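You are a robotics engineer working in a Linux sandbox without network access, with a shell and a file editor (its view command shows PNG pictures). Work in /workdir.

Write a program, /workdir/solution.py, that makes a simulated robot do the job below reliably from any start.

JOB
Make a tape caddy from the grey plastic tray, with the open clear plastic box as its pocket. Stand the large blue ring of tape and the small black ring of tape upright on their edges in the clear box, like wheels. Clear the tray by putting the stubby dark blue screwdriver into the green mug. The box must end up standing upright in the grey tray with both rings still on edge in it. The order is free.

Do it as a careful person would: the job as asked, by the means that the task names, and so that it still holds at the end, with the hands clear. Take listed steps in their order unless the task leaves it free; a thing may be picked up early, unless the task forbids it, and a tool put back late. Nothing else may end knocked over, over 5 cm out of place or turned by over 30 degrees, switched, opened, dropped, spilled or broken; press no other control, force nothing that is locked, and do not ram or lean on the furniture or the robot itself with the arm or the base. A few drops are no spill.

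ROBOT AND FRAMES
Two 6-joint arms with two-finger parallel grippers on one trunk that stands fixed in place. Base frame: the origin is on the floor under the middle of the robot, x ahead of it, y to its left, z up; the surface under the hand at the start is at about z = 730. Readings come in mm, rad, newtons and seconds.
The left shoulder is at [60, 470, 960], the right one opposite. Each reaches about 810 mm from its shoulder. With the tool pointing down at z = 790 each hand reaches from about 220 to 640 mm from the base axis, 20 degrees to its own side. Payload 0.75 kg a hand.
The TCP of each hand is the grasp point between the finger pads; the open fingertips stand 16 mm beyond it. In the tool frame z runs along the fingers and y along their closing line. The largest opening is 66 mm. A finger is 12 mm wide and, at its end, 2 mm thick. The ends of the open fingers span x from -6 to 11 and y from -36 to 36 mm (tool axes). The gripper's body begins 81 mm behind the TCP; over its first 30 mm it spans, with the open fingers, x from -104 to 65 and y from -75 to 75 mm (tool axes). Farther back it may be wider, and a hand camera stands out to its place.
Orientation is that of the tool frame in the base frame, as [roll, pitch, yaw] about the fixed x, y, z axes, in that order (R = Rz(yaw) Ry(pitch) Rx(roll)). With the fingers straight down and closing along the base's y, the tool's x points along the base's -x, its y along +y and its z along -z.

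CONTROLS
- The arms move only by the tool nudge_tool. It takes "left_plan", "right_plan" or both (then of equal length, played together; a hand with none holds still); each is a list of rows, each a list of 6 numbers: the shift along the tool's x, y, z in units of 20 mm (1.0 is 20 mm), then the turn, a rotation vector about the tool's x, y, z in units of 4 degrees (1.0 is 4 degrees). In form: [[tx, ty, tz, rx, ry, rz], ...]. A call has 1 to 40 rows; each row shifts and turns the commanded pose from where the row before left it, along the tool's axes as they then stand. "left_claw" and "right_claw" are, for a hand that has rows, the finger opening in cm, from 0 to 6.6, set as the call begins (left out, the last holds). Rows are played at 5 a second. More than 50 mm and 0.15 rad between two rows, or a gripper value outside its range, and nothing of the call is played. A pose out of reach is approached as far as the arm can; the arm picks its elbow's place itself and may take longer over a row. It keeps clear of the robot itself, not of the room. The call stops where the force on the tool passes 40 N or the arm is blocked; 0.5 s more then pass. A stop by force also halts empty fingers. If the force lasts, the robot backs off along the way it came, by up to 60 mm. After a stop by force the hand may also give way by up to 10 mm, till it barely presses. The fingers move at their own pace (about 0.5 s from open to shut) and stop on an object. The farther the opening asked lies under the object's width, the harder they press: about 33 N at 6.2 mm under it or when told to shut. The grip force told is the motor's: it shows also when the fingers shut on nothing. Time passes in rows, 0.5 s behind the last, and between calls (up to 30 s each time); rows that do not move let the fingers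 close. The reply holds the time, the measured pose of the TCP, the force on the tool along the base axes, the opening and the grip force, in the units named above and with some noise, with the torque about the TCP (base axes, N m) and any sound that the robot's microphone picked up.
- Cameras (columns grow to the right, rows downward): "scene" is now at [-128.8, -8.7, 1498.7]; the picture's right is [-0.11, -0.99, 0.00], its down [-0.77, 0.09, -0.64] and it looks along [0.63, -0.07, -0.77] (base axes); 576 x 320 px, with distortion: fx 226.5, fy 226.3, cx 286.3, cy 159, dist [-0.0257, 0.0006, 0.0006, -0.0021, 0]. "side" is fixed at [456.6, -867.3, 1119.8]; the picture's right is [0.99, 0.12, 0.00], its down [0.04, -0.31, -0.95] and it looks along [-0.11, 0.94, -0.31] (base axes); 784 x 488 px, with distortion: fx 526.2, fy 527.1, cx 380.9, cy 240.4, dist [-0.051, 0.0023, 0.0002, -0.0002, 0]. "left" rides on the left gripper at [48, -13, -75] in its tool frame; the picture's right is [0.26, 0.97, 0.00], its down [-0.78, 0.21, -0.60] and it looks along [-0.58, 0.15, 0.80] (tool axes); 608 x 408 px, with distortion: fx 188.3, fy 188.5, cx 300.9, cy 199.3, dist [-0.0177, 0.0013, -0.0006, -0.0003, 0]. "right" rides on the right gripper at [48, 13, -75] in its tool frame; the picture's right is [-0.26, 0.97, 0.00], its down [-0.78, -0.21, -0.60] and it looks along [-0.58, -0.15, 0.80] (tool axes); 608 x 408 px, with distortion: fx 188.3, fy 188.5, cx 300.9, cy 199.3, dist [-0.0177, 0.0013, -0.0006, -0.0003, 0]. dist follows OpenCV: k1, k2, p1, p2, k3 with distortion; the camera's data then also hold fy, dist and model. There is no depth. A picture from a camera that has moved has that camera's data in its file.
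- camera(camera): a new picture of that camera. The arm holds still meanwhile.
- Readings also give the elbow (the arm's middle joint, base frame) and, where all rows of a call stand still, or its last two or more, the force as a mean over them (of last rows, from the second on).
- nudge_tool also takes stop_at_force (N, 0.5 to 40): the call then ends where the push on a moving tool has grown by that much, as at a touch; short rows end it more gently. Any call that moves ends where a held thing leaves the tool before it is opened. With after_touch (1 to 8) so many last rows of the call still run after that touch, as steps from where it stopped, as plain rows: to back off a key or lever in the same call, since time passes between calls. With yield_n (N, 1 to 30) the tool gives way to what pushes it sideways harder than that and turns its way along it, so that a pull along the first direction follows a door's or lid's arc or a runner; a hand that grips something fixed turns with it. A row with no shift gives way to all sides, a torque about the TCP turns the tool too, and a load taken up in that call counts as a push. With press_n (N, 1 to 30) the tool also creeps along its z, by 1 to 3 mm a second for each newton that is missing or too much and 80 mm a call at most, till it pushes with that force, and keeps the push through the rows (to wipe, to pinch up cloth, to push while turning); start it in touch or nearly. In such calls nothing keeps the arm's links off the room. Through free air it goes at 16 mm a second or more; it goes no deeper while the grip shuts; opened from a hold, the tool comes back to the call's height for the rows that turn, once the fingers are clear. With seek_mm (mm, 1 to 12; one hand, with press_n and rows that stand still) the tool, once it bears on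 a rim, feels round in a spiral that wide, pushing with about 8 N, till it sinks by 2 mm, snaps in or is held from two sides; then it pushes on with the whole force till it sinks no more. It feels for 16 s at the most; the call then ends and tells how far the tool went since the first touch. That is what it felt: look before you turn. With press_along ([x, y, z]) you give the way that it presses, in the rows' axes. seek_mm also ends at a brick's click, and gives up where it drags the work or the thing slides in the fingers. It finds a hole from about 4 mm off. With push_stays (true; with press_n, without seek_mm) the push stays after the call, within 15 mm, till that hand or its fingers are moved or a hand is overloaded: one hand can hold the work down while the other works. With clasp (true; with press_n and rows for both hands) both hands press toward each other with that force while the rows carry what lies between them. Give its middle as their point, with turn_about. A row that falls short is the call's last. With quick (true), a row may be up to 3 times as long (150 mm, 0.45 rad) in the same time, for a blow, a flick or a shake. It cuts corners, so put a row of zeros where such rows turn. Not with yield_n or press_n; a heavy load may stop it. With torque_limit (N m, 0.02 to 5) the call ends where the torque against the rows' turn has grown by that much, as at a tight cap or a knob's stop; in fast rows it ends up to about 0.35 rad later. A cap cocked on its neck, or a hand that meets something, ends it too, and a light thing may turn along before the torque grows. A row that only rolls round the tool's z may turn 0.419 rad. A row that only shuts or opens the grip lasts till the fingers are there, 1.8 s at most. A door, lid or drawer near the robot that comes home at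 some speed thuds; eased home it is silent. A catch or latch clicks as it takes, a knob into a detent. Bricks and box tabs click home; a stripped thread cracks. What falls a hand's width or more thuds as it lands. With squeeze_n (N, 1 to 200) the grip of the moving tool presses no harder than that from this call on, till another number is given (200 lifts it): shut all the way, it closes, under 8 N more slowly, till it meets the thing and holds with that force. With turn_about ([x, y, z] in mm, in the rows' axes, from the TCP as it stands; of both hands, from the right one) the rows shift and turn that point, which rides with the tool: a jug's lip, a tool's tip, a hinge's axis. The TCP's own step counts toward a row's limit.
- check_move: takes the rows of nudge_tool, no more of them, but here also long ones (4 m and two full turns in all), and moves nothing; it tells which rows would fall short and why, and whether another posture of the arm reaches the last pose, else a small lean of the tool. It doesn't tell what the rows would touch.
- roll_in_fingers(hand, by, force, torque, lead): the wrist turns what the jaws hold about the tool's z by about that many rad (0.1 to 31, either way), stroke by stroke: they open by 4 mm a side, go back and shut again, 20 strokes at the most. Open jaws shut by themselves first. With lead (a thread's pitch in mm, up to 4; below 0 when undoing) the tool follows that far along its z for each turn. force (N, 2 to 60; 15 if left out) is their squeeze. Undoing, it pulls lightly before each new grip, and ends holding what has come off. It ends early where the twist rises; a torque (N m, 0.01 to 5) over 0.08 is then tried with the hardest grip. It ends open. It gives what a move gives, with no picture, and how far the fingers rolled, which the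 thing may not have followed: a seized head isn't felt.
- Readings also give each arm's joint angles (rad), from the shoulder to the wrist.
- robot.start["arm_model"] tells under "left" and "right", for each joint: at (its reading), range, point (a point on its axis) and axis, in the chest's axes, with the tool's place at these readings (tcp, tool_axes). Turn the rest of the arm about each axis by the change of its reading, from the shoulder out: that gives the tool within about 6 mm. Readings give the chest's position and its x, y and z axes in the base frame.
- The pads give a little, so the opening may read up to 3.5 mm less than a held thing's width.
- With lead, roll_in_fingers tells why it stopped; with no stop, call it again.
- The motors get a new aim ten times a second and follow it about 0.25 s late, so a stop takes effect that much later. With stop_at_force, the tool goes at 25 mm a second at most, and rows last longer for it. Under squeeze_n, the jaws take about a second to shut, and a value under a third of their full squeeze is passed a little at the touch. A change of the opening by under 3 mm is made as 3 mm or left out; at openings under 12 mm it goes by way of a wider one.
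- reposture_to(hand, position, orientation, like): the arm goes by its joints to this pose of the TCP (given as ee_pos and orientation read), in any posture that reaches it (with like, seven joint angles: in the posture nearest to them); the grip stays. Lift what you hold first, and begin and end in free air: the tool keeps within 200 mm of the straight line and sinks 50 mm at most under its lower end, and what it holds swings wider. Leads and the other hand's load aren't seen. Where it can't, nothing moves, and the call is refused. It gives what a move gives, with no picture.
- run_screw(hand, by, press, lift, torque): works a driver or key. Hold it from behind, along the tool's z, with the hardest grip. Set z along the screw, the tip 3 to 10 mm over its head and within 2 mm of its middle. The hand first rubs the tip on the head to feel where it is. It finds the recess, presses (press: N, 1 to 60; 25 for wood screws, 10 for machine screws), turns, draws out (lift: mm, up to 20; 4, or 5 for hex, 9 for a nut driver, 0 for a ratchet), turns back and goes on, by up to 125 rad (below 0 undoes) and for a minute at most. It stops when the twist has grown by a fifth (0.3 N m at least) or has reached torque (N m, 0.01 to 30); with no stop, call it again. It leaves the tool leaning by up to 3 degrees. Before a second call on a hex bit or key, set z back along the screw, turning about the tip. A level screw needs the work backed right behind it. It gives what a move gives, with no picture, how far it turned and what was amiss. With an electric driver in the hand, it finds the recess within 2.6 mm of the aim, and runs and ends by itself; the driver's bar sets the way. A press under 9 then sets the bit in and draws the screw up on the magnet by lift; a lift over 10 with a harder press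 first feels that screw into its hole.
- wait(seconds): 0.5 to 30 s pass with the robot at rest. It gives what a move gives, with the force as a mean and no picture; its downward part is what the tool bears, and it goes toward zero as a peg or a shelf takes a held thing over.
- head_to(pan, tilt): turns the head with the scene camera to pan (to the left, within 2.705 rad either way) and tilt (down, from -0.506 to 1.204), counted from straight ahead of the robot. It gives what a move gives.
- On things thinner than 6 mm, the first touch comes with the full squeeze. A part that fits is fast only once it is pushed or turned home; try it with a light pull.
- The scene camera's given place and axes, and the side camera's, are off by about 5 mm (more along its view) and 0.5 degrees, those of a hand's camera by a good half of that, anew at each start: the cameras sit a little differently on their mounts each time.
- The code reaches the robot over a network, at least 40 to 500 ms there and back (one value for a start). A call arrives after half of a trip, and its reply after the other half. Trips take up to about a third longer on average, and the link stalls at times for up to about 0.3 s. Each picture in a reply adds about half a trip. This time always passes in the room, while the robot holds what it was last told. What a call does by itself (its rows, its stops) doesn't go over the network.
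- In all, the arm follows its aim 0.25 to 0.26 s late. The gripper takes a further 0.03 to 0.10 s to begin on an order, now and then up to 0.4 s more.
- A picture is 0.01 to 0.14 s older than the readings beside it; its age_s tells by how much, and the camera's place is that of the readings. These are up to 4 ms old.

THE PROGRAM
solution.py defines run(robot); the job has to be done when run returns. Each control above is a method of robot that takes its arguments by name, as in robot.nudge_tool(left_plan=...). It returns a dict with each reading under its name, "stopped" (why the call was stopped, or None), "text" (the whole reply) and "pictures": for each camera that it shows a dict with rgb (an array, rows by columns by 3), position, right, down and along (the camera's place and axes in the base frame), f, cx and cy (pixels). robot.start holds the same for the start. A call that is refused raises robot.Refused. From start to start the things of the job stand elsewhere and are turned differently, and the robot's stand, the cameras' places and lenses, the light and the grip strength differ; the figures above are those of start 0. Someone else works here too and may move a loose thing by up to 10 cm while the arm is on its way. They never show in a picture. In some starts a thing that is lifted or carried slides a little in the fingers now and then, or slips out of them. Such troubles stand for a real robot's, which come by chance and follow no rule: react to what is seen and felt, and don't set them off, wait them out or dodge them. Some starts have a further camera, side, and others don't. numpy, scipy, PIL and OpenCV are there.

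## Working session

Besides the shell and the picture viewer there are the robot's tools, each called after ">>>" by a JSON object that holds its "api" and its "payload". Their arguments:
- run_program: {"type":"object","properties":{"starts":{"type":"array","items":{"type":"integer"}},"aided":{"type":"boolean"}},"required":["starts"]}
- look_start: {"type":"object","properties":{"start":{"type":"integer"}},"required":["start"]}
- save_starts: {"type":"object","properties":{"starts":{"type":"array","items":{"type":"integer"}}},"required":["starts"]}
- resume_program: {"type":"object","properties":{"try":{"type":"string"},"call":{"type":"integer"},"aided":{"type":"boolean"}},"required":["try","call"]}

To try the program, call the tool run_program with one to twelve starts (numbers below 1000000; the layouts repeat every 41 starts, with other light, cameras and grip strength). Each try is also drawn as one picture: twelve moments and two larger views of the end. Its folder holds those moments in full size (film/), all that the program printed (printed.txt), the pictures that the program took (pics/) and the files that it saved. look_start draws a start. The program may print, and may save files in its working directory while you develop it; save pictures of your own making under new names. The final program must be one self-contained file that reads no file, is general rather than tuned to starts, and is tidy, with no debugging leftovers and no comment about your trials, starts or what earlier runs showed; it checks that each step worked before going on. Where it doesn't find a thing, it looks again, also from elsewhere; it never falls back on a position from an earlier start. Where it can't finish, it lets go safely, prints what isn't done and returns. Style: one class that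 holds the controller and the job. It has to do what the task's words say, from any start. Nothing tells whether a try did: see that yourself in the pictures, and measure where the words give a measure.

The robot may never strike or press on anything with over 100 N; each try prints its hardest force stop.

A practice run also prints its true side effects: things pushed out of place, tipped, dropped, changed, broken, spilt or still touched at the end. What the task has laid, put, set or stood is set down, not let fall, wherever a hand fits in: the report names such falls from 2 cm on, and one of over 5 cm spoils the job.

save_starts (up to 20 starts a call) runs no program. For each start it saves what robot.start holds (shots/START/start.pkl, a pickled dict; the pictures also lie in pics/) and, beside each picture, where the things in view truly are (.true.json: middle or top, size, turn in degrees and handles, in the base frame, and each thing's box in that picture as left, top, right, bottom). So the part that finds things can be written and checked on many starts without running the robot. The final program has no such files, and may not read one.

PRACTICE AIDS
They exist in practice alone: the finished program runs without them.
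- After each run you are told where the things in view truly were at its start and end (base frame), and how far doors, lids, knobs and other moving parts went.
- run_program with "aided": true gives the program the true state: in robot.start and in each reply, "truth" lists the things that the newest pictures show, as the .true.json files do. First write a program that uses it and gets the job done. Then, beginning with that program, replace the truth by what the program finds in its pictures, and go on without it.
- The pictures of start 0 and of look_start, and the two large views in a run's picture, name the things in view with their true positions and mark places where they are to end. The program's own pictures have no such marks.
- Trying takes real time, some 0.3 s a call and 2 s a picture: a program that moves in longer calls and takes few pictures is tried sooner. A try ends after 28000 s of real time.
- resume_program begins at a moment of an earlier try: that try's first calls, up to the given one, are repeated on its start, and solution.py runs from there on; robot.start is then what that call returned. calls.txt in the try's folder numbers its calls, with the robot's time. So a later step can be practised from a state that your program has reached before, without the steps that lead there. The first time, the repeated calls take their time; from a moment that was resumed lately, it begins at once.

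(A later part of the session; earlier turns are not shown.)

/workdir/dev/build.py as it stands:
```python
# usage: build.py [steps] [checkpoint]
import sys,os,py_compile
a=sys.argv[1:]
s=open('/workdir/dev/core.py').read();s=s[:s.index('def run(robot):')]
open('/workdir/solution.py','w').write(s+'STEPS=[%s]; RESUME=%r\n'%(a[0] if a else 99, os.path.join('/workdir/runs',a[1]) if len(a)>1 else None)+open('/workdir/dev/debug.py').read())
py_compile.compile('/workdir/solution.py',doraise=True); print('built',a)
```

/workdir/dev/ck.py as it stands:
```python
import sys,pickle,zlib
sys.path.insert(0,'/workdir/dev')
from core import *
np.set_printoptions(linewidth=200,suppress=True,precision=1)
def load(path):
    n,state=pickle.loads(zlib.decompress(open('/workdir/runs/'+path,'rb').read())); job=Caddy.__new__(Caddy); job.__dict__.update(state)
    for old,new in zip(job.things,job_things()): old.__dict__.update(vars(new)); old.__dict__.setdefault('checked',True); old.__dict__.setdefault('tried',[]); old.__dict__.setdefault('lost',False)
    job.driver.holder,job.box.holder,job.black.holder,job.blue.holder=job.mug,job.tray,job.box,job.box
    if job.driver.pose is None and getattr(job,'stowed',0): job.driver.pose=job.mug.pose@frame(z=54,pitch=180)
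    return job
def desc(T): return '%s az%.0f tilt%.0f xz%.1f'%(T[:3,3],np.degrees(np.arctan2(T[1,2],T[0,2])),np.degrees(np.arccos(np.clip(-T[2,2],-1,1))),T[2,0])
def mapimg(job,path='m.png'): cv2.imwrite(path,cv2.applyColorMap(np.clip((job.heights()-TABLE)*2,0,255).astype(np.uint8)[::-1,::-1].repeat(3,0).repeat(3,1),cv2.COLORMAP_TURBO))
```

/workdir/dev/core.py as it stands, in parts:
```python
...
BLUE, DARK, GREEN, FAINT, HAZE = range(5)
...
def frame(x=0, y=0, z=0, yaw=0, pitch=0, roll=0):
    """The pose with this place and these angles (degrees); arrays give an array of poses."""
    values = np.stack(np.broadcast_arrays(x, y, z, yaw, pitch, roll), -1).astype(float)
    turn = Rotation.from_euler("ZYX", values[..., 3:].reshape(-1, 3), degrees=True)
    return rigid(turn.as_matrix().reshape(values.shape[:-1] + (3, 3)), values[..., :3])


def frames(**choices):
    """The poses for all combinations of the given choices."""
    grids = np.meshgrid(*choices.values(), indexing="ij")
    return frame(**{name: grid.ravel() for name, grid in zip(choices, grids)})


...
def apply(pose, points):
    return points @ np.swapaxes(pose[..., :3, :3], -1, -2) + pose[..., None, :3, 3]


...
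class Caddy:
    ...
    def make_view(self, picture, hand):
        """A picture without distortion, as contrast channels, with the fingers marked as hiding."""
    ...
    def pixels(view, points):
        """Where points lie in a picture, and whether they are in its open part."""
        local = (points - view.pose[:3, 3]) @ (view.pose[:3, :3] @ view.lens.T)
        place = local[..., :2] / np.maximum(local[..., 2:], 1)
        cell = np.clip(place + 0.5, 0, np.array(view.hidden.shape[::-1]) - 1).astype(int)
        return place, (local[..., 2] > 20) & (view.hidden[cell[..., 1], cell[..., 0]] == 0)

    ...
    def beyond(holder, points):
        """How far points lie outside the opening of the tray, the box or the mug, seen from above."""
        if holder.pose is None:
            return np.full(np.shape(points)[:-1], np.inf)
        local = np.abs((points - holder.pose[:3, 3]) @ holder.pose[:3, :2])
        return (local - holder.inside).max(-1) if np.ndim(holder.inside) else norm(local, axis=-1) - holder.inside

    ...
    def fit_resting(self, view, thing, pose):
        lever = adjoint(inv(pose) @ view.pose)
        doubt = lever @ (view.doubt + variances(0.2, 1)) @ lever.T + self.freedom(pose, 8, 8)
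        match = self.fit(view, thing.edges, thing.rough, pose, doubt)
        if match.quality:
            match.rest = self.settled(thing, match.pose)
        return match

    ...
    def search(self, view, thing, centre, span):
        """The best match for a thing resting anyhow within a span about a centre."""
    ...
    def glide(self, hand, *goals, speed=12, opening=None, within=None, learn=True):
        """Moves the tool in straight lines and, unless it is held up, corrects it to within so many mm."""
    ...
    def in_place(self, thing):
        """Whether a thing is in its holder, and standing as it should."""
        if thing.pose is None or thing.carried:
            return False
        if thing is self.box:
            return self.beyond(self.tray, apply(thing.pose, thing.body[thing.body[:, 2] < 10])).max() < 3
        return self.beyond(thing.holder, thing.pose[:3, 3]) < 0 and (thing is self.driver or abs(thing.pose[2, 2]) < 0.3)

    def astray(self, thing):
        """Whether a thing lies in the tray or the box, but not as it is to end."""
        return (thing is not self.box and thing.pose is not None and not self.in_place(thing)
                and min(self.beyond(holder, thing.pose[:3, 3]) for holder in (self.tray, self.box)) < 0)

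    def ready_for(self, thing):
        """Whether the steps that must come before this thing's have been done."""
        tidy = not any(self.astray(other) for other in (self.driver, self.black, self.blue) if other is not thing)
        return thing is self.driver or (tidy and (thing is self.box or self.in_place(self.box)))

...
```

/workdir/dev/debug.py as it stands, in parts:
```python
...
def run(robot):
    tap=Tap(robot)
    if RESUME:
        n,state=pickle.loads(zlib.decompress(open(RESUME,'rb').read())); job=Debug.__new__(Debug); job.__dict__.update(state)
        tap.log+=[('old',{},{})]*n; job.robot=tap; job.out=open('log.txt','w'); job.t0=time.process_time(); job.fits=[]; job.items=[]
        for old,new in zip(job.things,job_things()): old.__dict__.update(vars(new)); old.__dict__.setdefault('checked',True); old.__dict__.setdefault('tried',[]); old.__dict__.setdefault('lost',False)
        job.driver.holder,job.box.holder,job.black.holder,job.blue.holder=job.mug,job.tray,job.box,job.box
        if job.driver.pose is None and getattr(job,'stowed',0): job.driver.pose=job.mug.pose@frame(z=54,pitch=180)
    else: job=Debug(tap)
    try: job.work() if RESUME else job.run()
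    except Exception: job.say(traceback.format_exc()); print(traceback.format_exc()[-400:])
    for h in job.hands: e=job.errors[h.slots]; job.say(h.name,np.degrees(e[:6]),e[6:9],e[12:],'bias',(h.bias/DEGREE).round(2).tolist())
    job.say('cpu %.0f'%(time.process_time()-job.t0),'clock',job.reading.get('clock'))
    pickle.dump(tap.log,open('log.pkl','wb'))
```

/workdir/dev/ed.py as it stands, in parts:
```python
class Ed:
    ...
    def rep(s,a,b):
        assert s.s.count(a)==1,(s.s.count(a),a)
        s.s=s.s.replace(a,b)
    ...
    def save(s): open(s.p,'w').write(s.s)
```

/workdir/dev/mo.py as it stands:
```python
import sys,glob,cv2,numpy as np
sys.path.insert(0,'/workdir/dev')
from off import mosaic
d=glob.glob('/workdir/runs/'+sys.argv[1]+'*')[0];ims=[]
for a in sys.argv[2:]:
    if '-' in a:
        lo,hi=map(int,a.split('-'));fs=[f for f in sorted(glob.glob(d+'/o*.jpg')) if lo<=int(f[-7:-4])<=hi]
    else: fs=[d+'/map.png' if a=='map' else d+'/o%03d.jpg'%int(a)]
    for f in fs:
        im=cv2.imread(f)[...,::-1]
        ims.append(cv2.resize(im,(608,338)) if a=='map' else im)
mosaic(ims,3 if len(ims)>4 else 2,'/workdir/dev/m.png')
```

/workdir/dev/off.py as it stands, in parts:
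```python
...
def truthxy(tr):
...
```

```bash
cd /workdir/dev; sed -n '224,250p;271,300p' ../runs/034_start111/log.txt | grep -v "fingers\|  est" | cut -c1-200; python3 mo.py 034_start111 165 169 195 198
```

```text
169 look r ['box']  HELD 0.94/0.6 n1 rot[-0.7 -3.8  0.1] sh[0.3 0.  1.5] w15.2 mug~ 0.81/0.8 [box?45 0.00/0.0]
169 PLACE FAILED there is no way to set the blue ring down
170   glide r [ 635.5 -278.4  950.9] az81 tilt84 xz0.5 err [-0.8 -0.7 -0.8] [ 0.3  0.2 -0.4] n1 F [10.9  0.1 -9.8] w 15.2
171 look r []  HELD 0.93/0.6 n1 rot[ 0.   0.1 -0.1] sh[ 0.1  0.1 -0.2] w15.2 mug~ 0.64/0.7
171 PLACE FAILED there is no way to set the blue ring down
172   glide r [ 634.7 -279.   985.1] az81 tilt84 xz0.5 err [ 1.8 -0.2  0.6] [ 0.2 -0.  -0. ] n1 F [ 2.3  1.3 -9.2] w 15.2
173 look r []  HELD 0.92/0.6 n1 rot[-0.1 -0.1 -0. ] sh[ 0.  -0.  -0.1] w15.2 mug~ 0.62/0.4
173 PLACE FAILED there is no way to set the blue ring down
174   glide r [ 636.4 -279.2 1020.6] az81 tilt84 xz0.5 err [-0.4 -0.3  4.2] [ 0.1 -0.1 -0.9] n1 F [-0.1  1.2 -8.6] w 15.2
175 look r []  HELD 0.91/0.6 n1 rot[-0.3 -0.1  0. ] sh[-0.   0.1 -0.5] w15.2
176   travel r [ 444.3 -275.4  793.2] az-113 tilt8 xz-0.1 err [ 0.3  2.3 -0.2] q [ 27  45  83  -1  61 146] rows 37 w 15.2
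177 look r []  HELD 0.99/0.6 n1 rot[ 0.5 -3.  -0.3] sh[-0.7 -0.3  1.4] w15.2
178   glide r [ 444.6 -275.1  771.4] az-108 tilt5 xz-0.1 err [-0.   2.3 -0.5] [0.6 0.4 0.4] n1 F [3.6 1.4 4.4] w 15.2
179   glide r [ 444.6 -275.1  763.4] az-108 tilt5 xz-0.1 err [0.4 1.9 2.2] [0.3 0.4 0.2] n1 F [1.3 1.  8.8] w 15.2
182   glide r [ 443.1 -274.8  816.9] az-112 tilt5 xz-0.1 err [-1.6 -0.  -0.8] [ 0.3 -0.   0.3] n1 F [ 2.   0.7 -8.8] w 40.3
183   glide r [ 444.  -272.5  866.8] az-112 tilt5 xz-0.1 err [-0.8  0.6 -1.1] [0.2 0.2 0.3] n1 F [ 0.5 -0.1 -9. ] w 66.0
184 look r ['blu']  blu* 1.00/0.9
184 STEP blue ring
199   travel r [ 591.5 -345.7  904.2] az160 tilt0 xz-0.0 err [0.5 0.6 0.6] q [  11   55   41    4   86 -144] rows 11 w 15.2
200 look r ['box']  HELD 0.97/0.6 n1 rot[-0.1 -0.2 -0.1] sh[-0.1  0.2 -0.2] w15.2 [box?45 0.00/0.0]
201   travel r [ 490.9 -184.1  923.5] az20 tilt30 xz0.5 err [-1.9 -2.2 -1.3] q [  35   29   87  -10   39 -152] rows 15 w 15.2
202 look r ['box']  HELD 0.98/0.6 n1 rot[-0.5  0.1  0. ] sh[ 0.1 -0.1 -0.4] w15.2 tra 0.98/0.5 bla 0.99/1.0 [box?45 0.74/0.8] box 0.75/0.8
204   travel r [ 645.5 -268.   907.6] az74 tilt74 xz0.6 err [ 1.2 -0.3 -0.7] q [ 0 63 55 87 70 20] rows 79 w 15.2
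205 look r ['box']  HELD 0.89/0.6 n1 rot[-0.8 -2.   0.3] sh[2.3 0.2 5.4] w15.2 mug~ 0.81/0.4 [box?45 0.00/0.0]
206   travel r [ 638.2 -274.1  913.6] az73 tilt79 xz0.5 err [-0.9  0.2  0.4] q [-1 61 60 93 72  3] rows 5 w 15.2
207 look r ['box']  HELD 0.87/0.6 n1 rot[-0.  0. -0.] sh[ 0.   0.1 -0.1] w15.2 mug~ 0.96/0.4 [box?45 0.00/0.0]
209   glide r [ 638.2 -274.2  899.5] az73 tilt79 xz0.5 err [-1.5 -0.3 -2.4] [ 0.6 -0.1 -0.1] n2 F [ 4.1 -0.7  2.5] w 15.2
210   glide r [ 638.2 -274.2  881.5] az73 tilt79 xz0.5 err [0.1 0.9 1.8] [ 0.2  0.1 -0.2] n1 F [-17.8  -0.1   4.5] w 15.2
211   glide r [ 638.2 -274.2  861.5] az73 tilt79 xz0.5 err [-0.1  0.5  0.5] [0.  0.2 0.2] n1 F [-16.8   0.8   5.8] w 15.2
214   glide r [ 638.2 -274.2  841.5] az73 tilt79 xz0.5 err [-0.1  0.5  1.7] [ 0.2  0.1 -0.5] n3 F [ 20.2  -1.  -12.7] w 15.2
215   glide r [ 638.2 -274.2  834. ] az73 tilt79 xz0.5 err [-0.7  0.8  0.2] [0.4 0.1 0.2] n1 F [-16.6   0.8   5.8] w 15.2
218   glide r [ 639.6 -328.5  834.9] az73 tilt79 xz0.5 err [ 0.1 -0.8  0.4] [-0.1 -0.   0.1] n1 F [-16.5   2.9   7.1] w 40.3
219   glide r [ 631.  -356.6  860.7] az73 tilt79 xz0.5 err [1.  0.2 1.9] [-0.1 -0.1 -0.5] n1 F [ 19.5  -1.9 -11.7] w 66.0
220 look r ['blu']  tra 0.93/0.6 [blu?45 0.03/0.7] blu* 0.71/0.9 box~ 0.47/0.5
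220 STEP blue ring
221   travel r [ 538.9 -308.   898.7] az40 tilt30 xz0.5 err [-2.3  1.  -1.8] q [ 12  31  89  28  38 140] rows 26 w 66.0
```

View /workdir/dev/m.png

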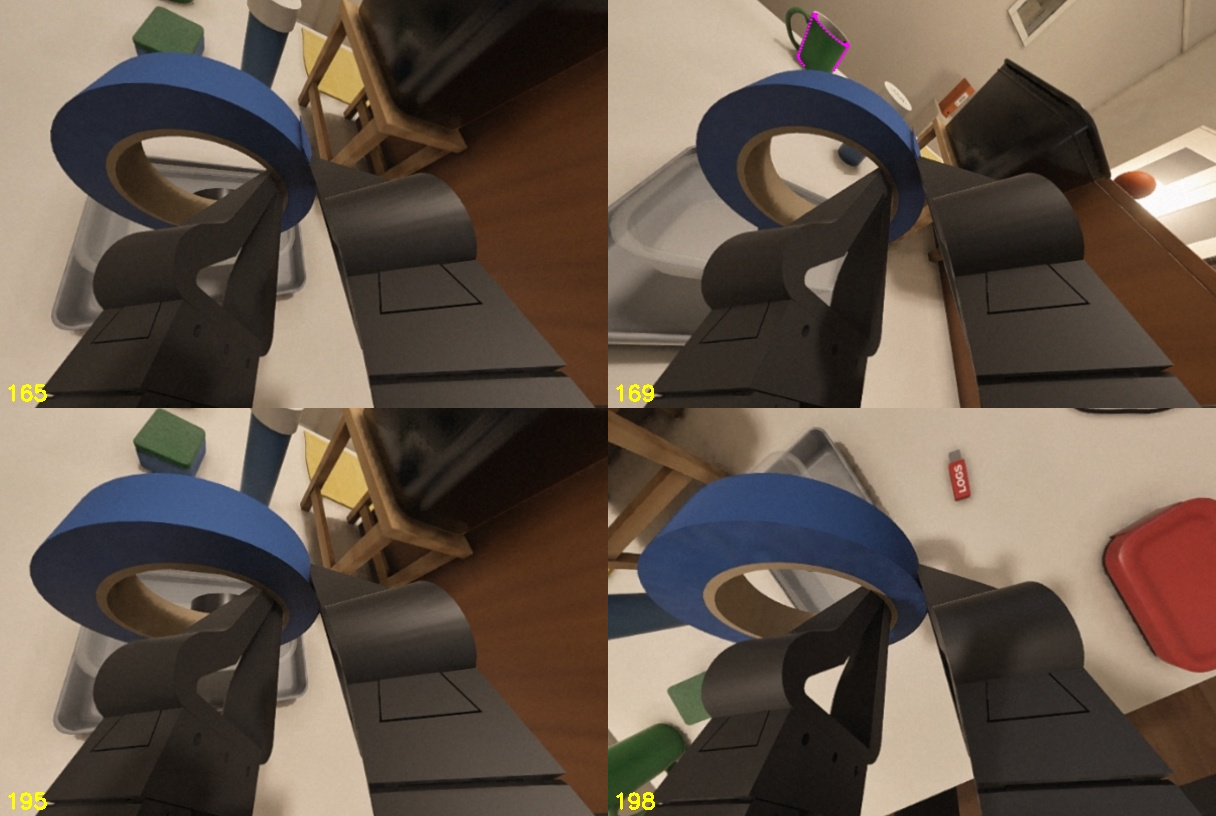

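```bash
cd /workdir/dev; cat > cm.py <<'EOF'
from ck import *
import glob,os,re
from off import truthxy
rows=[]
for d in sorted(sum([glob.glob('/workdir/runs/'+a+'*') for a in sys.argv[1:]],[])):
    if not os.path.exists(d+'/log.pkl'): continue
    L=pickle.load(open(d+'/log.pkl','rb')); job=load(sorted(glob.glob(d+'/ck*'))[-1][14:])
    looks={int(l[:3]):l for l in open(d+'/log.txt') if re.match(r'\s*\d+ look [lr]',l) and re.search(r' mug\*? ',l) and 'HELD' not in l}
    T={}
    for n,(name,k,r) in enumerate(L):
        T.update(truthxy(r.get('truth') or []))
        if name!='camera': job.reading=r if 'left_width' in r else job.reading; continue
        if n not in looks: continue
        p=r['pictures'][k['camera']]; p={**p,'rgb':cv2.imdecode(p['rgb'],1)}; hand=job.left if k['camera']=='left' else job.right
        v=job.make_view(p,hand); m=job.fit_resting(v,job.mug,job.mug.pose)
        if m.quality<.45: continue
        spots=apply(m.pose,frames(x=np.arange(-33,34,2),y=np.arange(-33,34,2),z=93)[:,:3,3]); spots=spots[norm(spots[:,:2]-spots[:,:2].mean(0),axis=1)<33]
        place,shown=job.pixels(v,spots); c=v.channels[(*(place[shown]+.5).astype(int).T[::-1],)]
        inside=norm(T['screwdriver'][0][:2]-T['mug'][0][:2])<30
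        b=c[:,BLUE]>3
        rows.append((inside,b.sum()/len(place),*[(b&(c[:,DARK]>t)).sum()/len(place) for t in (0,3,6)],d[14:],n))
for inside in (0,1):
    R=sorted([r for r in rows if r[0]==inside],key=lambda r:r[1]); print('inside',inside,len(R))
    for r in (R[:6] if inside else R[-6:]): print('  %.3f %.3f %.3f %.3f %s %d'%r[1:])
    print('  median',np.median([r[1:5] for r in R],0).round(3).tolist())
EOF
OMP_NUM_THREADS=1 python3 cm.py 016 019 021 028 033 034
```

```text
inside 0 185
  0.000 0.000 0.000 0.000 034_start128 686
  0.000 0.000 0.000 0.000 034_start128 692
  0.000 0.000 0.000 0.000 034_start128 719
  0.000 0.000 0.000 0.000 034_start128 730
  0.000 0.000 0.000 0.000 034_start128 736
  0.031 0.000 0.000 0.000 034_start128 12
  median [0.0, 0.0, 0.0, 0.0]
inside 1 107
  0.000 0.000 0.000 0.000 016_start22 151
  0.000 0.000 0.000 0.000 016_start25 272
  0.000 0.000 0.000 0.000 016_start25 278
  0.000 0.000 0.000 0.000 016_start27 166
  0.000 0.000 0.000 0.000 019_start47 218
  0.000 0.000 0.000 0.000 021_start22 159
  median [0.072, 0.072, 0.072, 0.055]
```

```bash
cd /workdir/dev; grep -E "STEP|PLAN|FAILED" ../runs/034_start128/log.txt | cut -c1-110 | sed -n 1,75p | awk '{printf "%s | ", substr($0,1,62)} NR%3==0{print ""}'; echo; grep -n "place\|glide" ../runs/034_start128/log.txt | sed -n '6,14p' | cut -c1-170
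```

```text
 25 STEP box |  25 PLAN box right final hold 0 cost 1.19 [ 445.6 -320.1  780. |  42 PLACE FAILED something is in the way of the box | 
 51 PLACE FAILED something is in the way of the box |  61 PLACE FAILED something is in the way of the box |  75 STEP box | 
 75 PLAN box right final hold 0 cost 1.18 [ 472.6 -241.5  780. |  95 PLACE FAILED something is in the way of the box | 104 PLACE FAILED something is in the way of the box | 
117 PLACE FAILED something is in the way of the box | 130 STEP box | 130 PLAN box right final hold 0 cost 1.33 [ 400.5 -254.6  780. | 
152 PLACE FAILED something is in the way of the box | 154 PLACE FAILED there is no way to set the box down | 156 PLACE FAILED there is no way to set the box down | 
169 STEP box | 169 PLAN box right final hold 0 cost 1.67 [ 495.1 -282.6  780. | 191 PLACE FAILED something is in the way of the box | 
193 PLACE FAILED there is no way to set the box down | 195 PLACE FAILED there is no way to set the box down | 209 STEP black ring | 
209 STEP blue ring | 209 STEP box | 209 PLAN box right final hold 0 cost 1.57 [ 424.3 -184.   780. | 
231 PLACE FAILED something is in the way of the box | 233 PLACE FAILED there is no way to set the box down | 235 PLACE FAILED there is no way to set the box down | 
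248 STEP box | 248 PLAN box right final hold 0 cost 1.89 [ 498.  -215.3  780. | 266 PLACE FAILED something is in the way of the box | 
275 PLACE FAILED something is in the way of the box | 286 PLACE FAILED something is in the way of the box | 299 STEP box | 
299 PLAN box right final hold 0 cost 2.66 [ 497.6 -210.6  780. | 319 PLACE FAILED something is in the way of the box | 339 STEP box | 
384 STEP black ring | 430 STEP blue ring | 442 PLAN blue ring right table hold 1 cost 0.30 [414.7   0.4 7 | 
446 FAILED the blue ring has moved | 447 STEP blue ring | 447 PLAN blue ring right table hold 1 cost 0.43 [374.1 -90.9 7 | 
467 STEP blue ring | 469 PLAN blue ring right final hold 0 cost 0.08 [ 419.  -103.5 | 528 PLACE FAILED there is no way to set the blue ring down | 
559 STEP blue ring | 605 STEP box | 648 STEP black ring | 
692 STEP blue ring | 
52: 42   glide r [ 642.4 -236.4  803.2] az10 tilt30 xz0.5 err [3.7 0.2 9.8] [0.5 1.1 0.5] n4 F [-6.2 -4.7 15.6] w 2.8
54: 43   glide r [ 646.1 -236.1  848. ] az11 tilt31 xz0.5 err [-3.1  1.7 -1.5] [-0.1 -0.6 -0.7] n1 F [-0.7 -1.6 -9.7] w 2.5
61: 47   glide r [ 647.8 -237.4  824.7] az12 tilt25 xz0.4 err [-3.3  0.7 -2.8] [-0.2 -0.7 -0.4] n1 F [18.7  7.6 -5.7] w 2.5
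62: 51   glide r [ 647.8 -237.4  804.7] az12 tilt25 xz0.4 err [1.6 1.9 8. ] [0.4 0.7 0.4] n4 F [ 8.   4.  16.6] w 2.8
64: 52   glide r [ 649.5 -235.5  847.6] az12 tilt26 xz0.4 err [-0.4 -1.3 -0.5] [-0.2 -0.3 -0.2] n1 F [-2.2 -0.6 -9.2] w 2.5
71: 56   glide r [ 644.5 -235.4  826.5] az10 tilt20 xz0.3 err [-0.3  0.4  0.9] [-0.  -0.2  0.2] n1 F [-1.1 -0.3 -8.7] w 2.5
72: 60   glide r [ 644.5 -235.4  806.5] az10 tilt20 xz0.3 err [0.2 2.6 6.3] [ 0.2  0.4 -0.3] n4 F [ 9.2  7.7 16.3] w 3.1
73: 61   glide r [ 644.5 -235.4  794.5] az10 tilt20 xz0.3 err [ 4.1  1.7 15. ] [0.6 1.6 0.1] n1 F [-0.3  4.1 19.7] w 3.4
75: 62   glide r [ 648.6 -233.7  844.5] az11 tilt22 xz0.4 err [ -0.3 -11.3  -0.8] [-1.  -0.5  0.7] n1 F [-1.4 -1.2 -9.5] w 2.5
```

```bash
cd /workdir/dev; cat ed.py; python3 - <<'EOF'
from ed import Ed
e=Ed()
e.rep('''        """Whether the screwdriver's blue collar shows in the mug's opening."""
        spots = apply(self.mug.pose, frames(x=np.arange(-33, 34, 2), y=np.arange(-33, 34, 2), z=93)[:, :3, 3])
        place, shown = self.pixels(view, spots[self.beyond(self.mug, spots) < -2])
        return np.sum(view.channels[(*(place[shown] + 0.5).astype(int).T[::-1], BLUE)] > 3) > 0.025 * len(place)
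''','''        """Whether the screwdriver is not known to be elsewhere, and its dark blue collar shows in the mug."""
        if not (self.driver.pose is None or self.driver.lost or self.in_place(self.driver)):
            return False
        spots = apply(self.mug.pose, frames(x=np.arange(-33, 34, 2), y=np.arange(-33, 34, 2), z=93)[:, :3, 3])
        place, shown = self.pixels(view, spots[self.beyond(self.mug, spots) < -2])
        colours = view.channels[tuple((place[shown] + 0.5).astype(int).T[::-1])]
        return np.sum((colours[:, BLUE] > 3) & (colours[:, DARK] > 2)) > 0.025 * len(place)
''')
e.rep('''                thing.pose, thing.mark, thing.checked = self.mug.pose @ frame(z=54, pitch=180), None, True
''','''                thing.pose, thing.mark = self.mug.pose @ frame(z=54, pitch=180), None
                thing.checked, thing.lost = True, False
''')
e.rep('''            thing.pose, thing.mark, thing.tried = None, None, []
''','''            thing.pose, thing.mark, thing.tried, thing.bumps = None, None, [], 0
''')
e.rep('''            if self.glide(hand, frame(z=height) @ tool, within=3.5, speed=10) > 7:
''','''            if self.glide(hand, frame(z=height) @ tool, within=3.5, speed=10) > 7:
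                hand.held.bumps += 1
''')
e.rep("[plan.make_goal] * 3 + [self.table_goal] * 3","[plan.make_goal] * 2 + [self.table_goal] * 3")
e.rep('''        if not (self.ready_for(thing) or self.astray(thing)):
''','''        if thing.bumps > 4 or not (self.ready_for(thing) or self.astray(thing)):
''')
e.save()
EOF
sed -i "s/old.__dict__.setdefault('lost',False)/old.__dict__.setdefault('lost',False); old.__dict__.setdefault('bumps',0)/" ck.py debug.py; diff bak/core_031.py core.py | head -50
cat > cm2.py <<'EOF'
import glob,re,sys
for d in sorted(sum([glob.glob('/workdir/runs/'+a+'*') for a in sys.argv[1:]],[])):
    L=open(d+'/log.txt').read().split('\n'); out=[]
    for i,l in enumerate(L):
        if 'PLAN screwdriver' in l and 'final' in l: out=[]; on=1
        if re.search(r"look [lr] \['scr'\]",l) and 'HELD' not in l: out.append('C' if 'COLLAR' in l else '-')
    print(d[14:],''.join(out),end='; ')
EOF
python3 cm2.py 028 033 034
```

```text
class Ed:
    def __init__(s,p='/workdir/dev/core.py'): s.p=p; s.s=open(p).read()
    def rep(s,a,b):
        assert s.s.count(a)==1,(s.s.count(a),a)
        s.s=s.s.replace(a,b)
    def between(s,a,b,new):
        i=s.s.index(a); j=s.s.index(b,i+1); assert s.s.count(a)==1,a
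        s.s=s.s[:i]+new+s.s[j:]
    def save(s): open(s.p,'w').write(s.s)
241c241
<             thing.pose, thing.mark, thing.tried = None, None, []
---
>             thing.pose, thing.mark, thing.tried, thing.bumps = None, None, [], 0
645c645,647
<         """Whether the screwdriver's blue collar shows in the mug's opening."""
---
>         """Whether the screwdriver is not known to be elsewhere, and its dark blue collar shows in the mug."""
>         if not (self.driver.pose is None or self.driver.lost or self.in_place(self.driver)):
>             return False
648c650,651
<         return np.sum(view.channels[(*(place[shown] + 0.5).astype(int).T[::-1], BLUE)] > 3) > 0.025 * len(place)
---
>         colours = view.channels[tuple((place[shown] + 0.5).astype(int).T[::-1])]
>         return np.sum((colours[:, BLUE] > 3) & (colours[:, DARK] > 2)) > 0.025 * len(place)
655c658,659
<                 thing.pose, thing.mark, thing.checked = self.mug.pose @ frame(z=54, pitch=180), None, True
---
>                 thing.pose, thing.mark = self.mug.pose @ frame(z=54, pitch=180), None
>                 thing.checked, thing.lost = True, False
1123a1128
>                 hand.held.bumps += 1
1155c1160
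<         for make_goal in [plan.make_goal] * 3 + [self.table_goal] * 3:
---
>         for make_goal in [plan.make_goal] * 2 + [self.table_goal] * 3:
1212c1217
<         if not (self.ready_for(thing) or self.astray(thing)):
---
>         if thing.bumps > 4 or not (self.ready_for(thing) or self.astray(thing)):
028_start22 --C; 028_start62 ----C; 028_start82 --C; 028_start84 --C; 028_start85 ---; 028_start86 --C; 028_start89 --C; 028_start90 --C; 028_start92 ---; 028_start93 --C; 028_start94 --C; 028_start96 ---; 033_start100 --C; 033_start101 --C; 033_start102 --C; 033_start105 ---; 033_start83 --C; 033_start87 --C; 033_start88 ---; 033_start91 ---; 033_start95 --C; 033_start97 ---; 033_start98 --C; 033_start99 --C; 034_start106 --C; 034_start107 ---; 034_start108 ---C; 034_start109 --C; 034_start110 --C; 034_start111 --C; 034_start123 ---C; 034_start124 --C; 034_start125 ---; 034_start126 ---; 034_start127 ---; 034_start128 ; 
```

```bash
cd /workdir/dev; python3 build.py 99; python3 -c "import ast;ast.parse(open('/workdir/solution.py').read())"; grep -n "^STEPS" /workdir/solution.py
```

```text
built ['99']
1239:STEPS=[99]; RESUME=None
```

>>> {"api": "run_program", "payload": {"starts": [128,129,130,131,132,133,134,136,137,138,139,140], "aided": true}}

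```text
start 128: the program ran to its end; ended at 562 s after 223 calls; force stops 0; side effects: none; picture: runs/035_start128/film.png
truly, at the start (base frame, mm): masking tape middle [364.0, 10.0, 742.0], turned -22.0 degrees; spares box top [411.0, -330.0, 734.0], turned 114.0 degrees; insulating tape middle [586.0, -450.0, 739.0], turned -86.0 degrees; stubby screwdriver middle [660.0, -200.0, 750.0], turned 180.0 degrees; mug middle [574.0, 236.0, 777.0], turned -94.0 degrees; spares box middle [411.0, -330.0, 760.0], turned 114.0 degrees; ball tray top [660.0, -200.0, 734.0], turned -90.0 degrees; lid middle [400.0, -500.0, 748.0], turned 180.0 degrees; sponge middle [595.0, 80.0, 746.0]
truly, at the end (base frame, mm): masking tape middle [648.0, -193.0, 792.0], turned 172.0 degrees; spares box top [656.0, -180.0, 738.0], turned -8.0 degrees; insulating tape middle [663.0, -167.0, 769.0], turned 4.0 degrees; stubby screwdriver middle [586.0, 266.0, 781.0], turned 45.0 degrees; mug middle [574.0, 236.0, 777.0], turned -94.0 degrees; spares box middle [656.0, -180.0, 764.0], turned -8.0 degrees; ball tray top [664.0, -188.0, 734.0], turned -92.0 degrees; lid middle [400.0, -500.0, 748.0], turned 180.0 degrees
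truly, parts that move: top pedestal drawer slides from 0 (shut) to 455 (open) mm: 0 at the start, 0 to 0 on the way, 0 at the end; space bar slides from 0 (shut) to 1 (open) mm: -0 at the start, -0 to -0 on the way, -0 at the end
the screwdriver has moved
something is in the way of the black ring
something is in the way of the black ring

start 129: the program ran to its end; ended at 448 s after 191 calls; force stops 1, the hardest at 40 N; side effects: none; picture: runs/035_start129/film.png
truly, at the start (base frame, mm): masking tape middle [444.0, 79.0, 742.0], turned 89.0 degrees; spares box top [365.0, -247.0, 734.0], turned 101.0 degrees; insulating tape middle [536.0, -449.0, 739.0], turned 75.0 degrees; stubby screwdriver middle [660.0, -200.0, 750.0], turned -180.0 degrees; mug middle [574.0, 229.0, 777.0], turned 171.0 degrees; spares box middle [365.0, -247.0, 760.0], turned 101.0 degrees; ball tray top [660.0, -200.0, 734.0], turned -90.0 degrees; lid middle [400.0, -500.0, 748.0], turned -180.0 degrees; sponge middle [595.0, 80.0, 746.0]
truly, at the end (base frame, mm): masking tape middle [670.0, -211.0, 792.0], turned -3.0 degrees; spares box top [660.0, -200.0, 738.0], turned -4.0 degrees; insulating tape middle [665.0, -185.0, 769.0], turned 177.0 degrees; stubby screwdriver middle [596.0, 230.0, 783.0], turned 36.0 degrees; mug middle [574.0, 229.0, 777.0], turned 171.0 degrees; spares box middle [660.0, -200.0, 764.0], turned -4.0 degrees; ball tray top [659.0, -201.0, 734.0], turned -90.0 degrees; lid middle [400.0, -500.0, 748.0], turned -180.0 degrees
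truly, parts that move: top pedestal drawer slides from 0 (shut) to 455 (open) mm: 0 at the start, 0 to 0 on the way, 0 at the end; space bar slides from 0 (shut) to 1 (open) mm: -0 at the start, -0 to -0 on the way, -0 at the end; middle pedestal drawer slides from 0 (shut) to 455 (open) mm: 0 at the start, 0 to 0 on the way, 0 at the end
the right arm stopped: stopped in row 1 (right hand): the force on the tool passed its limit at 40 N (the readings are from after the stop); the commanded pose is now the measured one

start 130: the program ran to its end; ended at 467 s after 188 calls; force stops 0; side effects: none; picture: runs/035_start130/film.png
truly, at the start (base frame, mm): masking tape middle [338.0, 87.0, 742.0], turned -145.0 degrees; spares box top [356.0, -195.0, 734.0], turned -12.0 degrees; insulating tape middle [579.0, -401.0, 739.0], turned 44.0 degrees; stubby screwdriver middle [610.0, -150.0, 750.0], turned 180.0 degrees; mug middle [499.0, 303.0, 777.0], turned 158.0 degrees; spares box middle [356.0, -195.0, 760.0], turned -12.0 degrees; ball tray top [610.0, -150.0, 734.0], turned -90.0 degrees; lid middle [350.0, -450.0, 748.0], turned 180.0 degrees; ball tube cap middle [660.0, 70.0, 868.0], turned 180.0 degrees; sponge middle [545.0, 130.0, 746.0]; usb stick middle [586.0, -325.0, 734.0], turned -110.0 degrees; ball tube middle [660.0, 70.0, 797.0], turned 180.0 degrees; ball tray middle [610.0, -150.0, 746.0], turned -90.0 degrees
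truly, at the end (base frame, mm): masking tape middle [623.0, -162.0, 792.0], turned 5.0 degrees; spares box top [608.0, -152.0, 738.0], turned -179.0 degrees; insulating tape middle [607.0, -139.0, 769.0], turned -179.0 degrees; stubby screwdriver middle [516.0, 301.0, 783.0], turned 91.0 degrees; mug middle [499.0, 303.0, 777.0], turned 158.0 degrees; spares box middle [608.0, -152.0, 764.0], turned -179.0 degrees; ball tray top [611.0, -153.0, 734.0], turned -90.0 degrees; lid middle [350.0, -450.0, 748.0], turned 180.0 degrees
truly, parts that move: space bar slides from 0 (shut) to 1 (open) mm: -0 at the start, -0 to -0 on the way, -0 at the end; laptop lid turns from 0 (shut) to 135 (open) degrees: 122.3 at the start, 122.3 to 122.3 on the way, 122.3 at the end
the screwdriver has moved

start 131: the program ran to its end; ended at 424 s after 175 calls; force stops 0; side effects: none; picture: runs/035_start131/film.png
truly, at the start (base frame, mm): masking tape middle [335.0, -43.0, 742.0], turned -95.0 degrees; spares box top [364.0, -228.0, 734.0], turned 170.0 degrees; insulating tape middle [499.0, -351.0, 739.0], turned 123.0 degrees; stubby screwdriver middle [660.0, -200.0, 750.0], turned -180.0 degrees; mug middle [533.0, 225.0, 777.0], turned -56.0 degrees; spares box middle [364.0, -228.0, 760.0], turned 170.0 degrees; ball tray top [660.0, -200.0, 734.0], turned -90.0 degrees; lid middle [400.0, -500.0, 748.0], turned -180.0 degrees; sponge middle [595.0, 80.0, 746.0]; usb stick middle [636.0, -375.0, 734.0], turned -110.0 degrees
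truly, at the end (base frame, mm): masking tape middle [669.0, -211.0, 794.0], turned 5.0 degrees; spares box top [659.0, -200.0, 738.0], turned 3.0 degrees; insulating tape middle [662.0, -185.0, 769.0], turned -175.0 degrees; stubby screwdriver middle [530.0, 246.0, 784.0], turned 61.0 degrees; mug middle [533.0, 225.0, 777.0], turned -56.0 degrees; spares box middle [659.0, -200.0, 764.0], turned 3.0 degrees; ball tray top [661.0, -200.0, 734.0], turned -90.0 degrees; lid middle [400.0, -500.0, 748.0], turned -180.0 degrees
truly, parts that move: top pedestal drawer slides from 0 (shut) to 455 (open) mm: 0 at the start, 0 to 0 on the way, 0 at the end; space bar slides from 0 (shut) to 1 (open) mm: -0 at the start, -0 to -0 on the way, -0 at the end

start 132: the program ran to its end; ended at 479 s after 191 calls; force stops 0; side effects: none; picture: runs/035_start132/film.png
truly, at the start (base frame, mm): masking tape middle [354.0, -35.0, 742.0], turned 68.0 degrees; spares box top [384.0, -266.0, 734.0], turned 102.0 degrees; insulating tape middle [503.0, -284.0, 739.0], turned 160.0 degrees; stubby screwdriver middle [660.0, -150.0, 750.0], turned 180.0 degrees; mug middle [596.0, 310.0, 777.0], turned 69.0 degrees; spares box middle [384.0, -266.0, 760.0], turned 102.0 degrees; ball tray top [660.0, -150.0, 734.0], turned -90.0 degrees; lid middle [400.0, -450.0, 748.0], turned 180.0 degrees; sponge middle [595.0, 130.0, 746.0]
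truly, at the end (base frame, mm): masking tape middle [665.0, -161.0, 792.0], turned 174.0 degrees; spares box top [657.0, -148.0, 738.0], turned -2.0 degrees; insulating tape middle [654.0, -132.0, 769.0], turned 178.0 degrees; stubby screwdriver middle [595.0, 299.0, 784.0], turned 46.0 degrees; mug middle [596.0, 310.0, 777.0], turned 69.0 degrees; spares box middle [657.0, -148.0, 764.0], turned -2.0 degrees; ball tray top [660.0, -151.0, 734.0], turned -90.0 degrees; lid middle [400.0, -450.0, 748.0], turned 180.0 degrees
truly, parts that move: top pedestal drawer slides from 0 (shut) to 455 (open) mm: 0 at the start, 0 to 0 on the way, 0 at the end
the grip missed the box

start 133: the program ran to its end; ended at 503 s after 176 calls; force stops 0; side effects: none; picture: runs/035_start133/film.png
truly, at the start (base frame, mm): masking tape middle [416.0, 27.0, 742.0], turned 2.0 degrees; spares box top [367.0, -190.0, 734.0], turned 10.0 degrees; insulating tape middle [453.0, -355.0, 739.0], turned 159.0 degrees; stubby screwdriver middle [660.0, -200.0, 750.0], turned 180.0 degrees; mug middle [523.0, 306.0, 777.0], turned -155.0 degrees; spares box middle [367.0, -190.0, 760.0], turned 10.0 degrees; ball tray top [660.0, -200.0, 734.0], turned -90.0 degrees; sponge middle [595.0, 80.0, 746.0]; ball tube cap middle [710.0, 20.0, 868.0], turned 180.0 degrees; lid middle [400.0, -500.0, 748.0], turned 180.0 degrees; ball tube middle [710.0, 20.0, 797.0], turned 180.0 degrees; ball tray middle [660.0, -200.0, 746.0], turned -90.0 degrees; usb stick middle [636.0, -375.0, 734.0], turned -110.0 degrees
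truly, at the end (base frame, mm): masking tape middle [655.0, -207.0, 792.0], turned 174.0 degrees; spares box top [654.0, -197.0, 738.0], turned 174.0 degrees; insulating tape middle [658.0, -181.0, 769.0], turned 174.0 degrees; stubby screwdriver middle [543.0, 323.0, 784.0], turned 86.0 degrees; mug middle [523.0, 306.0, 777.0], turned -155.0 degrees; spares box middle [654.0, -197.0, 764.0], turned 174.0 degrees; ball tray top [660.0, -200.0, 734.0], turned -90.0 degrees; lid middle [400.0, -500.0, 748.0], turned 180.0 degrees
truly, parts that move: top pedestal drawer slides from 0 (shut) to 455 (open) mm: 0 at the start, 0 to 0 on the way, 0 at the end; middle pedestal drawer slides from 0 (shut) to 455 (open) mm: 0 at the start, 0 to 0 on the way, 0 at the end

start 134: the program ran to its end; ended at 580 s after 224 calls; force stops 4, the hardest at 40 N; side effects: none; picture: runs/035_start134/film.png
truly, at the start (base frame, mm): masking tape middle [412.0, -15.0, 742.0], turned 71.0 degrees; spares box top [345.0, -277.0, 734.0], turned 159.0 degrees; insulating tape middle [450.0, -408.0, 739.0], turned -9.0 degrees; stubby screwdriver middle [660.0, -250.0, 750.0], turned -180.0 degrees; mug middle [640.0, 204.0, 777.0], turned -147.0 degrees; spares box middle [345.0, -277.0, 760.0], turned 159.0 degrees; ball tray top [660.0, -250.0, 734.0], turned -90.0 degrees; lid middle [400.0, -550.0, 748.0], turned -180.0 degrees; sponge middle [595.0, 30.0, 746.0]
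truly, at the end (base frame, mm): masking tape middle [661.0, -259.0, 792.0], turned 173.0 degrees; spares box top [658.0, -243.0, 738.0], turned -8.0 degrees; insulating tape middle [665.0, -230.0, 769.0], turned -5.0 degrees; stubby screwdriver middle [708.0, 187.0, 784.0], turned 0.0 degrees; mug middle [684.0, 175.0, 777.0], turned -143.0 degrees; spares box middle [658.0, -243.0, 764.0], turned -8.0 degrees; ball tray top [663.0, -250.0, 734.0], turned -90.0 degrees; lid middle [400.0, -550.0, 748.0], turned -180.0 degrees
truly, parts that move: top pedestal drawer slides from 0 (shut) to 455 (open) mm: 0 at the start, 0 to 0 on the way, 0 at the end
the left arm stopped: stopped in row 5 (left hand): the force on the tool passed its limit at 40 N (the readings are from after the stop); the commanded pose is now the measured one
the left arm stopped: stopped in row 5 (left hand): the force on the tool passed its limit at 40 N (the readings are from after the stop); the commanded pose is now the measured one
the left arm stopped: stopped in row 4 (left hand): the force on the tool passed its limit at 40 N (the readings are from after the stop); the commanded pose is now the measured one
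the left arm stopped: stopped in row 5 (left hand): the force on the tool passed its limit at 40 N (the readings are from after the stop); the commanded pose is now the measured one

start 136: the program ran to its end; ended at 477 s after 190 calls; force stops 0; side effects: none; picture: runs/035_start136/film.png
truly, at the start (base frame, mm): masking tape middle [465.0, -38.0, 742.0], turned -87.0 degrees; spares box top [345.0, -190.0, 734.0], turned -180.0 degrees; insulating tape middle [539.0, -281.0, 739.0], turned -107.0 degrees; stubby screwdriver middle [660.0, -150.0, 750.0], turned 180.0 degrees; mug middle [518.0, 309.0, 777.0], turned 170.0 degrees; spares box middle [345.0, -190.0, 760.0], turned -180.0 degrees; ball tray top [660.0, -150.0, 734.0], turned -90.0 degrees; sponge middle [595.0, 130.0, 746.0]
truly, at the end (base frame, mm): masking tape middle [650.0, -159.0, 792.0], turned 178.0 degrees; spares box top [649.0, -147.0, 738.0], turned -2.0 degrees; insulating tape middle [648.0, -132.0, 769.0], turned -3.0 degrees; stubby screwdriver middle [534.0, 311.0, 781.0], turned 90.0 degrees; mug middle [517.0, 306.0, 777.0], turned 173.0 degrees; spares box middle [649.0, -147.0, 764.0], turned -2.0 degrees; ball tray top [660.0, -153.0, 734.0], turned -90.0 degrees; lid middle [400.0, -450.0, 748.0], turned 180.0 degrees
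truly, parts that move: top pedestal drawer slides from 0 (shut) to 455 (open) mm: 0 at the start, 0 to 0 on the way, 0 at the end
the screwdriver slipped out of the fingers

start 137: the program ran to its end; ended at 475 s after 194 calls; force stops 0; side effects: none; picture: runs/035_start137/film.png
truly, at the start (base frame, mm): masking tape middle [361.0, 87.0, 742.0], turned 153.0 degrees; spares box top [364.0, -288.0, 734.0], turned -136.0 degrees; insulating tape middle [500.0, -436.0, 739.0], turned 80.0 degrees; stubby screwdriver middle [610.0, -200.0, 750.0], turned 180.0 degrees; mug middle [564.0, 228.0, 777.0], turned -41.0 degrees; spares box middle [364.0, -288.0, 760.0], turned -136.0 degrees; ball tray top [610.0, -200.0, 734.0], turned -90.0 degrees; lid middle [350.0, -500.0, 748.0], turned 180.0 degrees; usb stick middle [586.0, -375.0, 734.0], turned -110.0 degrees; sponge middle [545.0, 80.0, 746.0]; ball tube cap middle [660.0, 20.0, 868.0], turned 180.0 degrees; ball tray middle [610.0, -200.0, 746.0], turned -90.0 degrees; ball tube middle [660.0, 20.0, 797.0], turned 180.0 degrees
truly, at the end (base frame, mm): masking tape middle [603.0, -213.0, 794.0], turned -6.0 degrees; spares box top [606.0, -195.0, 738.0], turned -2.0 degrees; insulating tape middle [606.0, -181.0, 769.0], turned 0.0 degrees; stubby screwdriver middle [555.0, 244.0, 783.0], turned 21.0 degrees; mug middle [564.0, 228.0, 777.0], turned -41.0 degrees; spares box middle [606.0, -195.0, 764.0], turned -2.0 degrees; ball tray top [609.0, -199.0, 734.0], turned -90.0 degrees; lid middle [350.0, -500.0, 748.0], turned 180.0 degrees
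truly, parts that move: top pedestal drawer slides from 0 (shut) to 455 (open) mm: 0 at the start, 0 to 0 on the way, 0 at the end; space bar slides from 0 (shut) to 1 (open) mm: -0 at the start, -0 to -0 on the way, -0 at the end

start 138: the program ran to its end; ended at 507 s after 179 calls; force stops 0; side effects: none; picture: runs/035_start138/film.png
truly, at the start (base frame, mm): masking tape middle [389.0, -124.0, 742.0], turned 33.0 degrees; spares box top [381.0, -318.0, 734.0], turned 168.0 degrees; insulating tape middle [541.0, -381.0, 739.0], turned -61.0 degrees; stubby screwdriver middle [660.0, -200.0, 750.0], turned 180.0 degrees; mug middle [615.0, 258.0, 777.0], turned 16.0 degrees; spares box middle [381.0, -318.0, 760.0], turned 168.0 degrees; ball tray top [660.0, -200.0, 734.0], turned -90.0 degrees; lid middle [400.0, -500.0, 748.0], turned 180.0 degrees; sponge middle [595.0, 80.0, 746.0]; ball tube cap middle [710.0, 20.0, 868.0], turned 180.0 degrees
truly, at the end (base frame, mm): masking tape middle [668.0, -203.0, 792.0], turned 175.0 degrees; spares box top [654.0, -190.0, 738.0], turned -9.0 degrees; insulating tape middle [660.0, -177.0, 769.0], turned -3.0 degrees; stubby screwdriver middle [603.0, 258.0, 784.0], turned 36.0 degrees; mug middle [615.0, 258.0, 777.0], turned 16.0 degrees; spares box middle [654.0, -190.0, 764.0], turned -9.0 degrees; ball tray top [660.0, -201.0, 734.0], turned -90.0 degrees; lid middle [400.0, -500.0, 748.0], turned 180.0 degrees
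truly, parts that move: top pedestal drawer slides from 0 (shut) to 455 (open) mm: 0 at the start, 0 to 0 on the way, 0 at the end; space bar slides from 0 (shut) to 1 (open) mm: -0 at the start, -0 to -0 on the way, -0 at the end; middle pedestal drawer slides from 0 (shut) to 455 (open) mm: 0 at the start, 0 to 0 on the way, 0 at the end

start 139: the program ran to its end; ended at 517 s after 200 calls; force stops 0; side effects: none; picture: runs/035_start139/film.png
truly, at the start (base frame, mm): masking tape middle [320.0, 23.0, 742.0], turned 147.0 degrees; spares box top [352.0, -219.0, 734.0], turned -171.0 degrees; insulating tape middle [392.0, -373.0, 739.0], turned 40.0 degrees; stubby screwdriver middle [610.0, -200.0, 750.0], turned 180.0 degrees; mug middle [432.0, 294.0, 777.0], turned 120.0 degrees; spares box middle [352.0, -219.0, 760.0], turned -171.0 degrees; ball tray top [610.0, -200.0, 734.0], turned -90.0 degrees; sponge middle [545.0, 80.0, 746.0]; ball tube cap middle [660.0, 20.0, 868.0], turned 180.0 degrees; lid middle [350.0, -500.0, 748.0], turned 180.0 degrees; ball tray middle [610.0, -200.0, 746.0], turned -90.0 degrees; usb stick middle [586.0, -375.0, 734.0], turned -110.0 degrees; ball tube middle [660.0, 20.0, 797.0], turned 180.0 degrees
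truly, at the end (base frame, mm): masking tape middle [607.0, -212.0, 792.0], turned -7.0 degrees; spares box top [607.0, -199.0, 738.0], turned -8.0 degrees; insulating tape middle [642.0, -189.0, 768.0], turned -9.0 degrees; stubby screwdriver middle [448.0, 286.0, 784.0], turned 49.0 degrees; mug middle [432.0, 294.0, 777.0], turned 120.0 degrees; spares box middle [607.0, -199.0, 764.0], turned -8.0 degrees; ball tray top [610.0, -200.0, 734.0], turned -90.0 degrees; lid middle [350.0, -500.0, 748.0], turned 180.0 degrees
truly, parts that move: space bar slides from 0 (shut) to 1 (open) mm: -0 at the start, -0 to -0 on the way, -0 at the end
the black ring has moved

start 140: the program ran to its end; ended at 429 s after 178 calls; force stops 0; side effects: none; picture: runs/035_start140/film.png
truly, at the start (base frame, mm): masking tape middle [468.0, -3.0, 742.0], turned 21.0 degrees; spares box top [402.0, -269.0, 734.0], turned -60.0 degrees; insulating tape middle [527.0, -433.0, 739.0], turned -79.0 degrees; stubby screwdriver middle [660.0, -250.0, 750.0], turned -180.0 degrees; mug middle [589.0, 216.0, 777.0], turned -90.0 degrees; spares box middle [402.0, -269.0, 760.0], turned -60.0 degrees; ball tray top [660.0, -250.0, 734.0], turned -90.0 degrees; sponge middle [595.0, 30.0, 746.0]; lid middle [400.0, -550.0, 748.0], turned -180.0 degrees; ball tube cap middle [710.0, -30.0, 868.0], turned -180.0 degrees; usb stick middle [636.0, -425.0, 734.0], turned -110.0 degrees; ball tube middle [710.0, -30.0, 797.0], turned -180.0 degrees
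truly, at the end (base frame, mm): masking tape middle [658.0, -261.0, 792.0], turned 173.0 degrees; spares box top [657.0, -247.0, 738.0], turned 174.0 degrees; insulating tape middle [689.0, -235.0, 769.0], turned 175.0 degrees; stubby screwdriver middle [594.0, 239.0, 784.0], turned 45.0 degrees; mug middle [589.0, 216.0, 777.0], turned -90.0 degrees; spares box middle [657.0, -247.0, 764.0], turned 174.0 degrees; ball tray top [659.0, -251.0, 734.0], turned -90.0 degrees; lid middle [400.0, -550.0, 748.0], turned -180.0 degrees
truly, parts that move: top pedestal drawer slides from 0 (shut) to 455 (open) mm: 0 at the start, 0 to 0 on the way, 0 at the end
```

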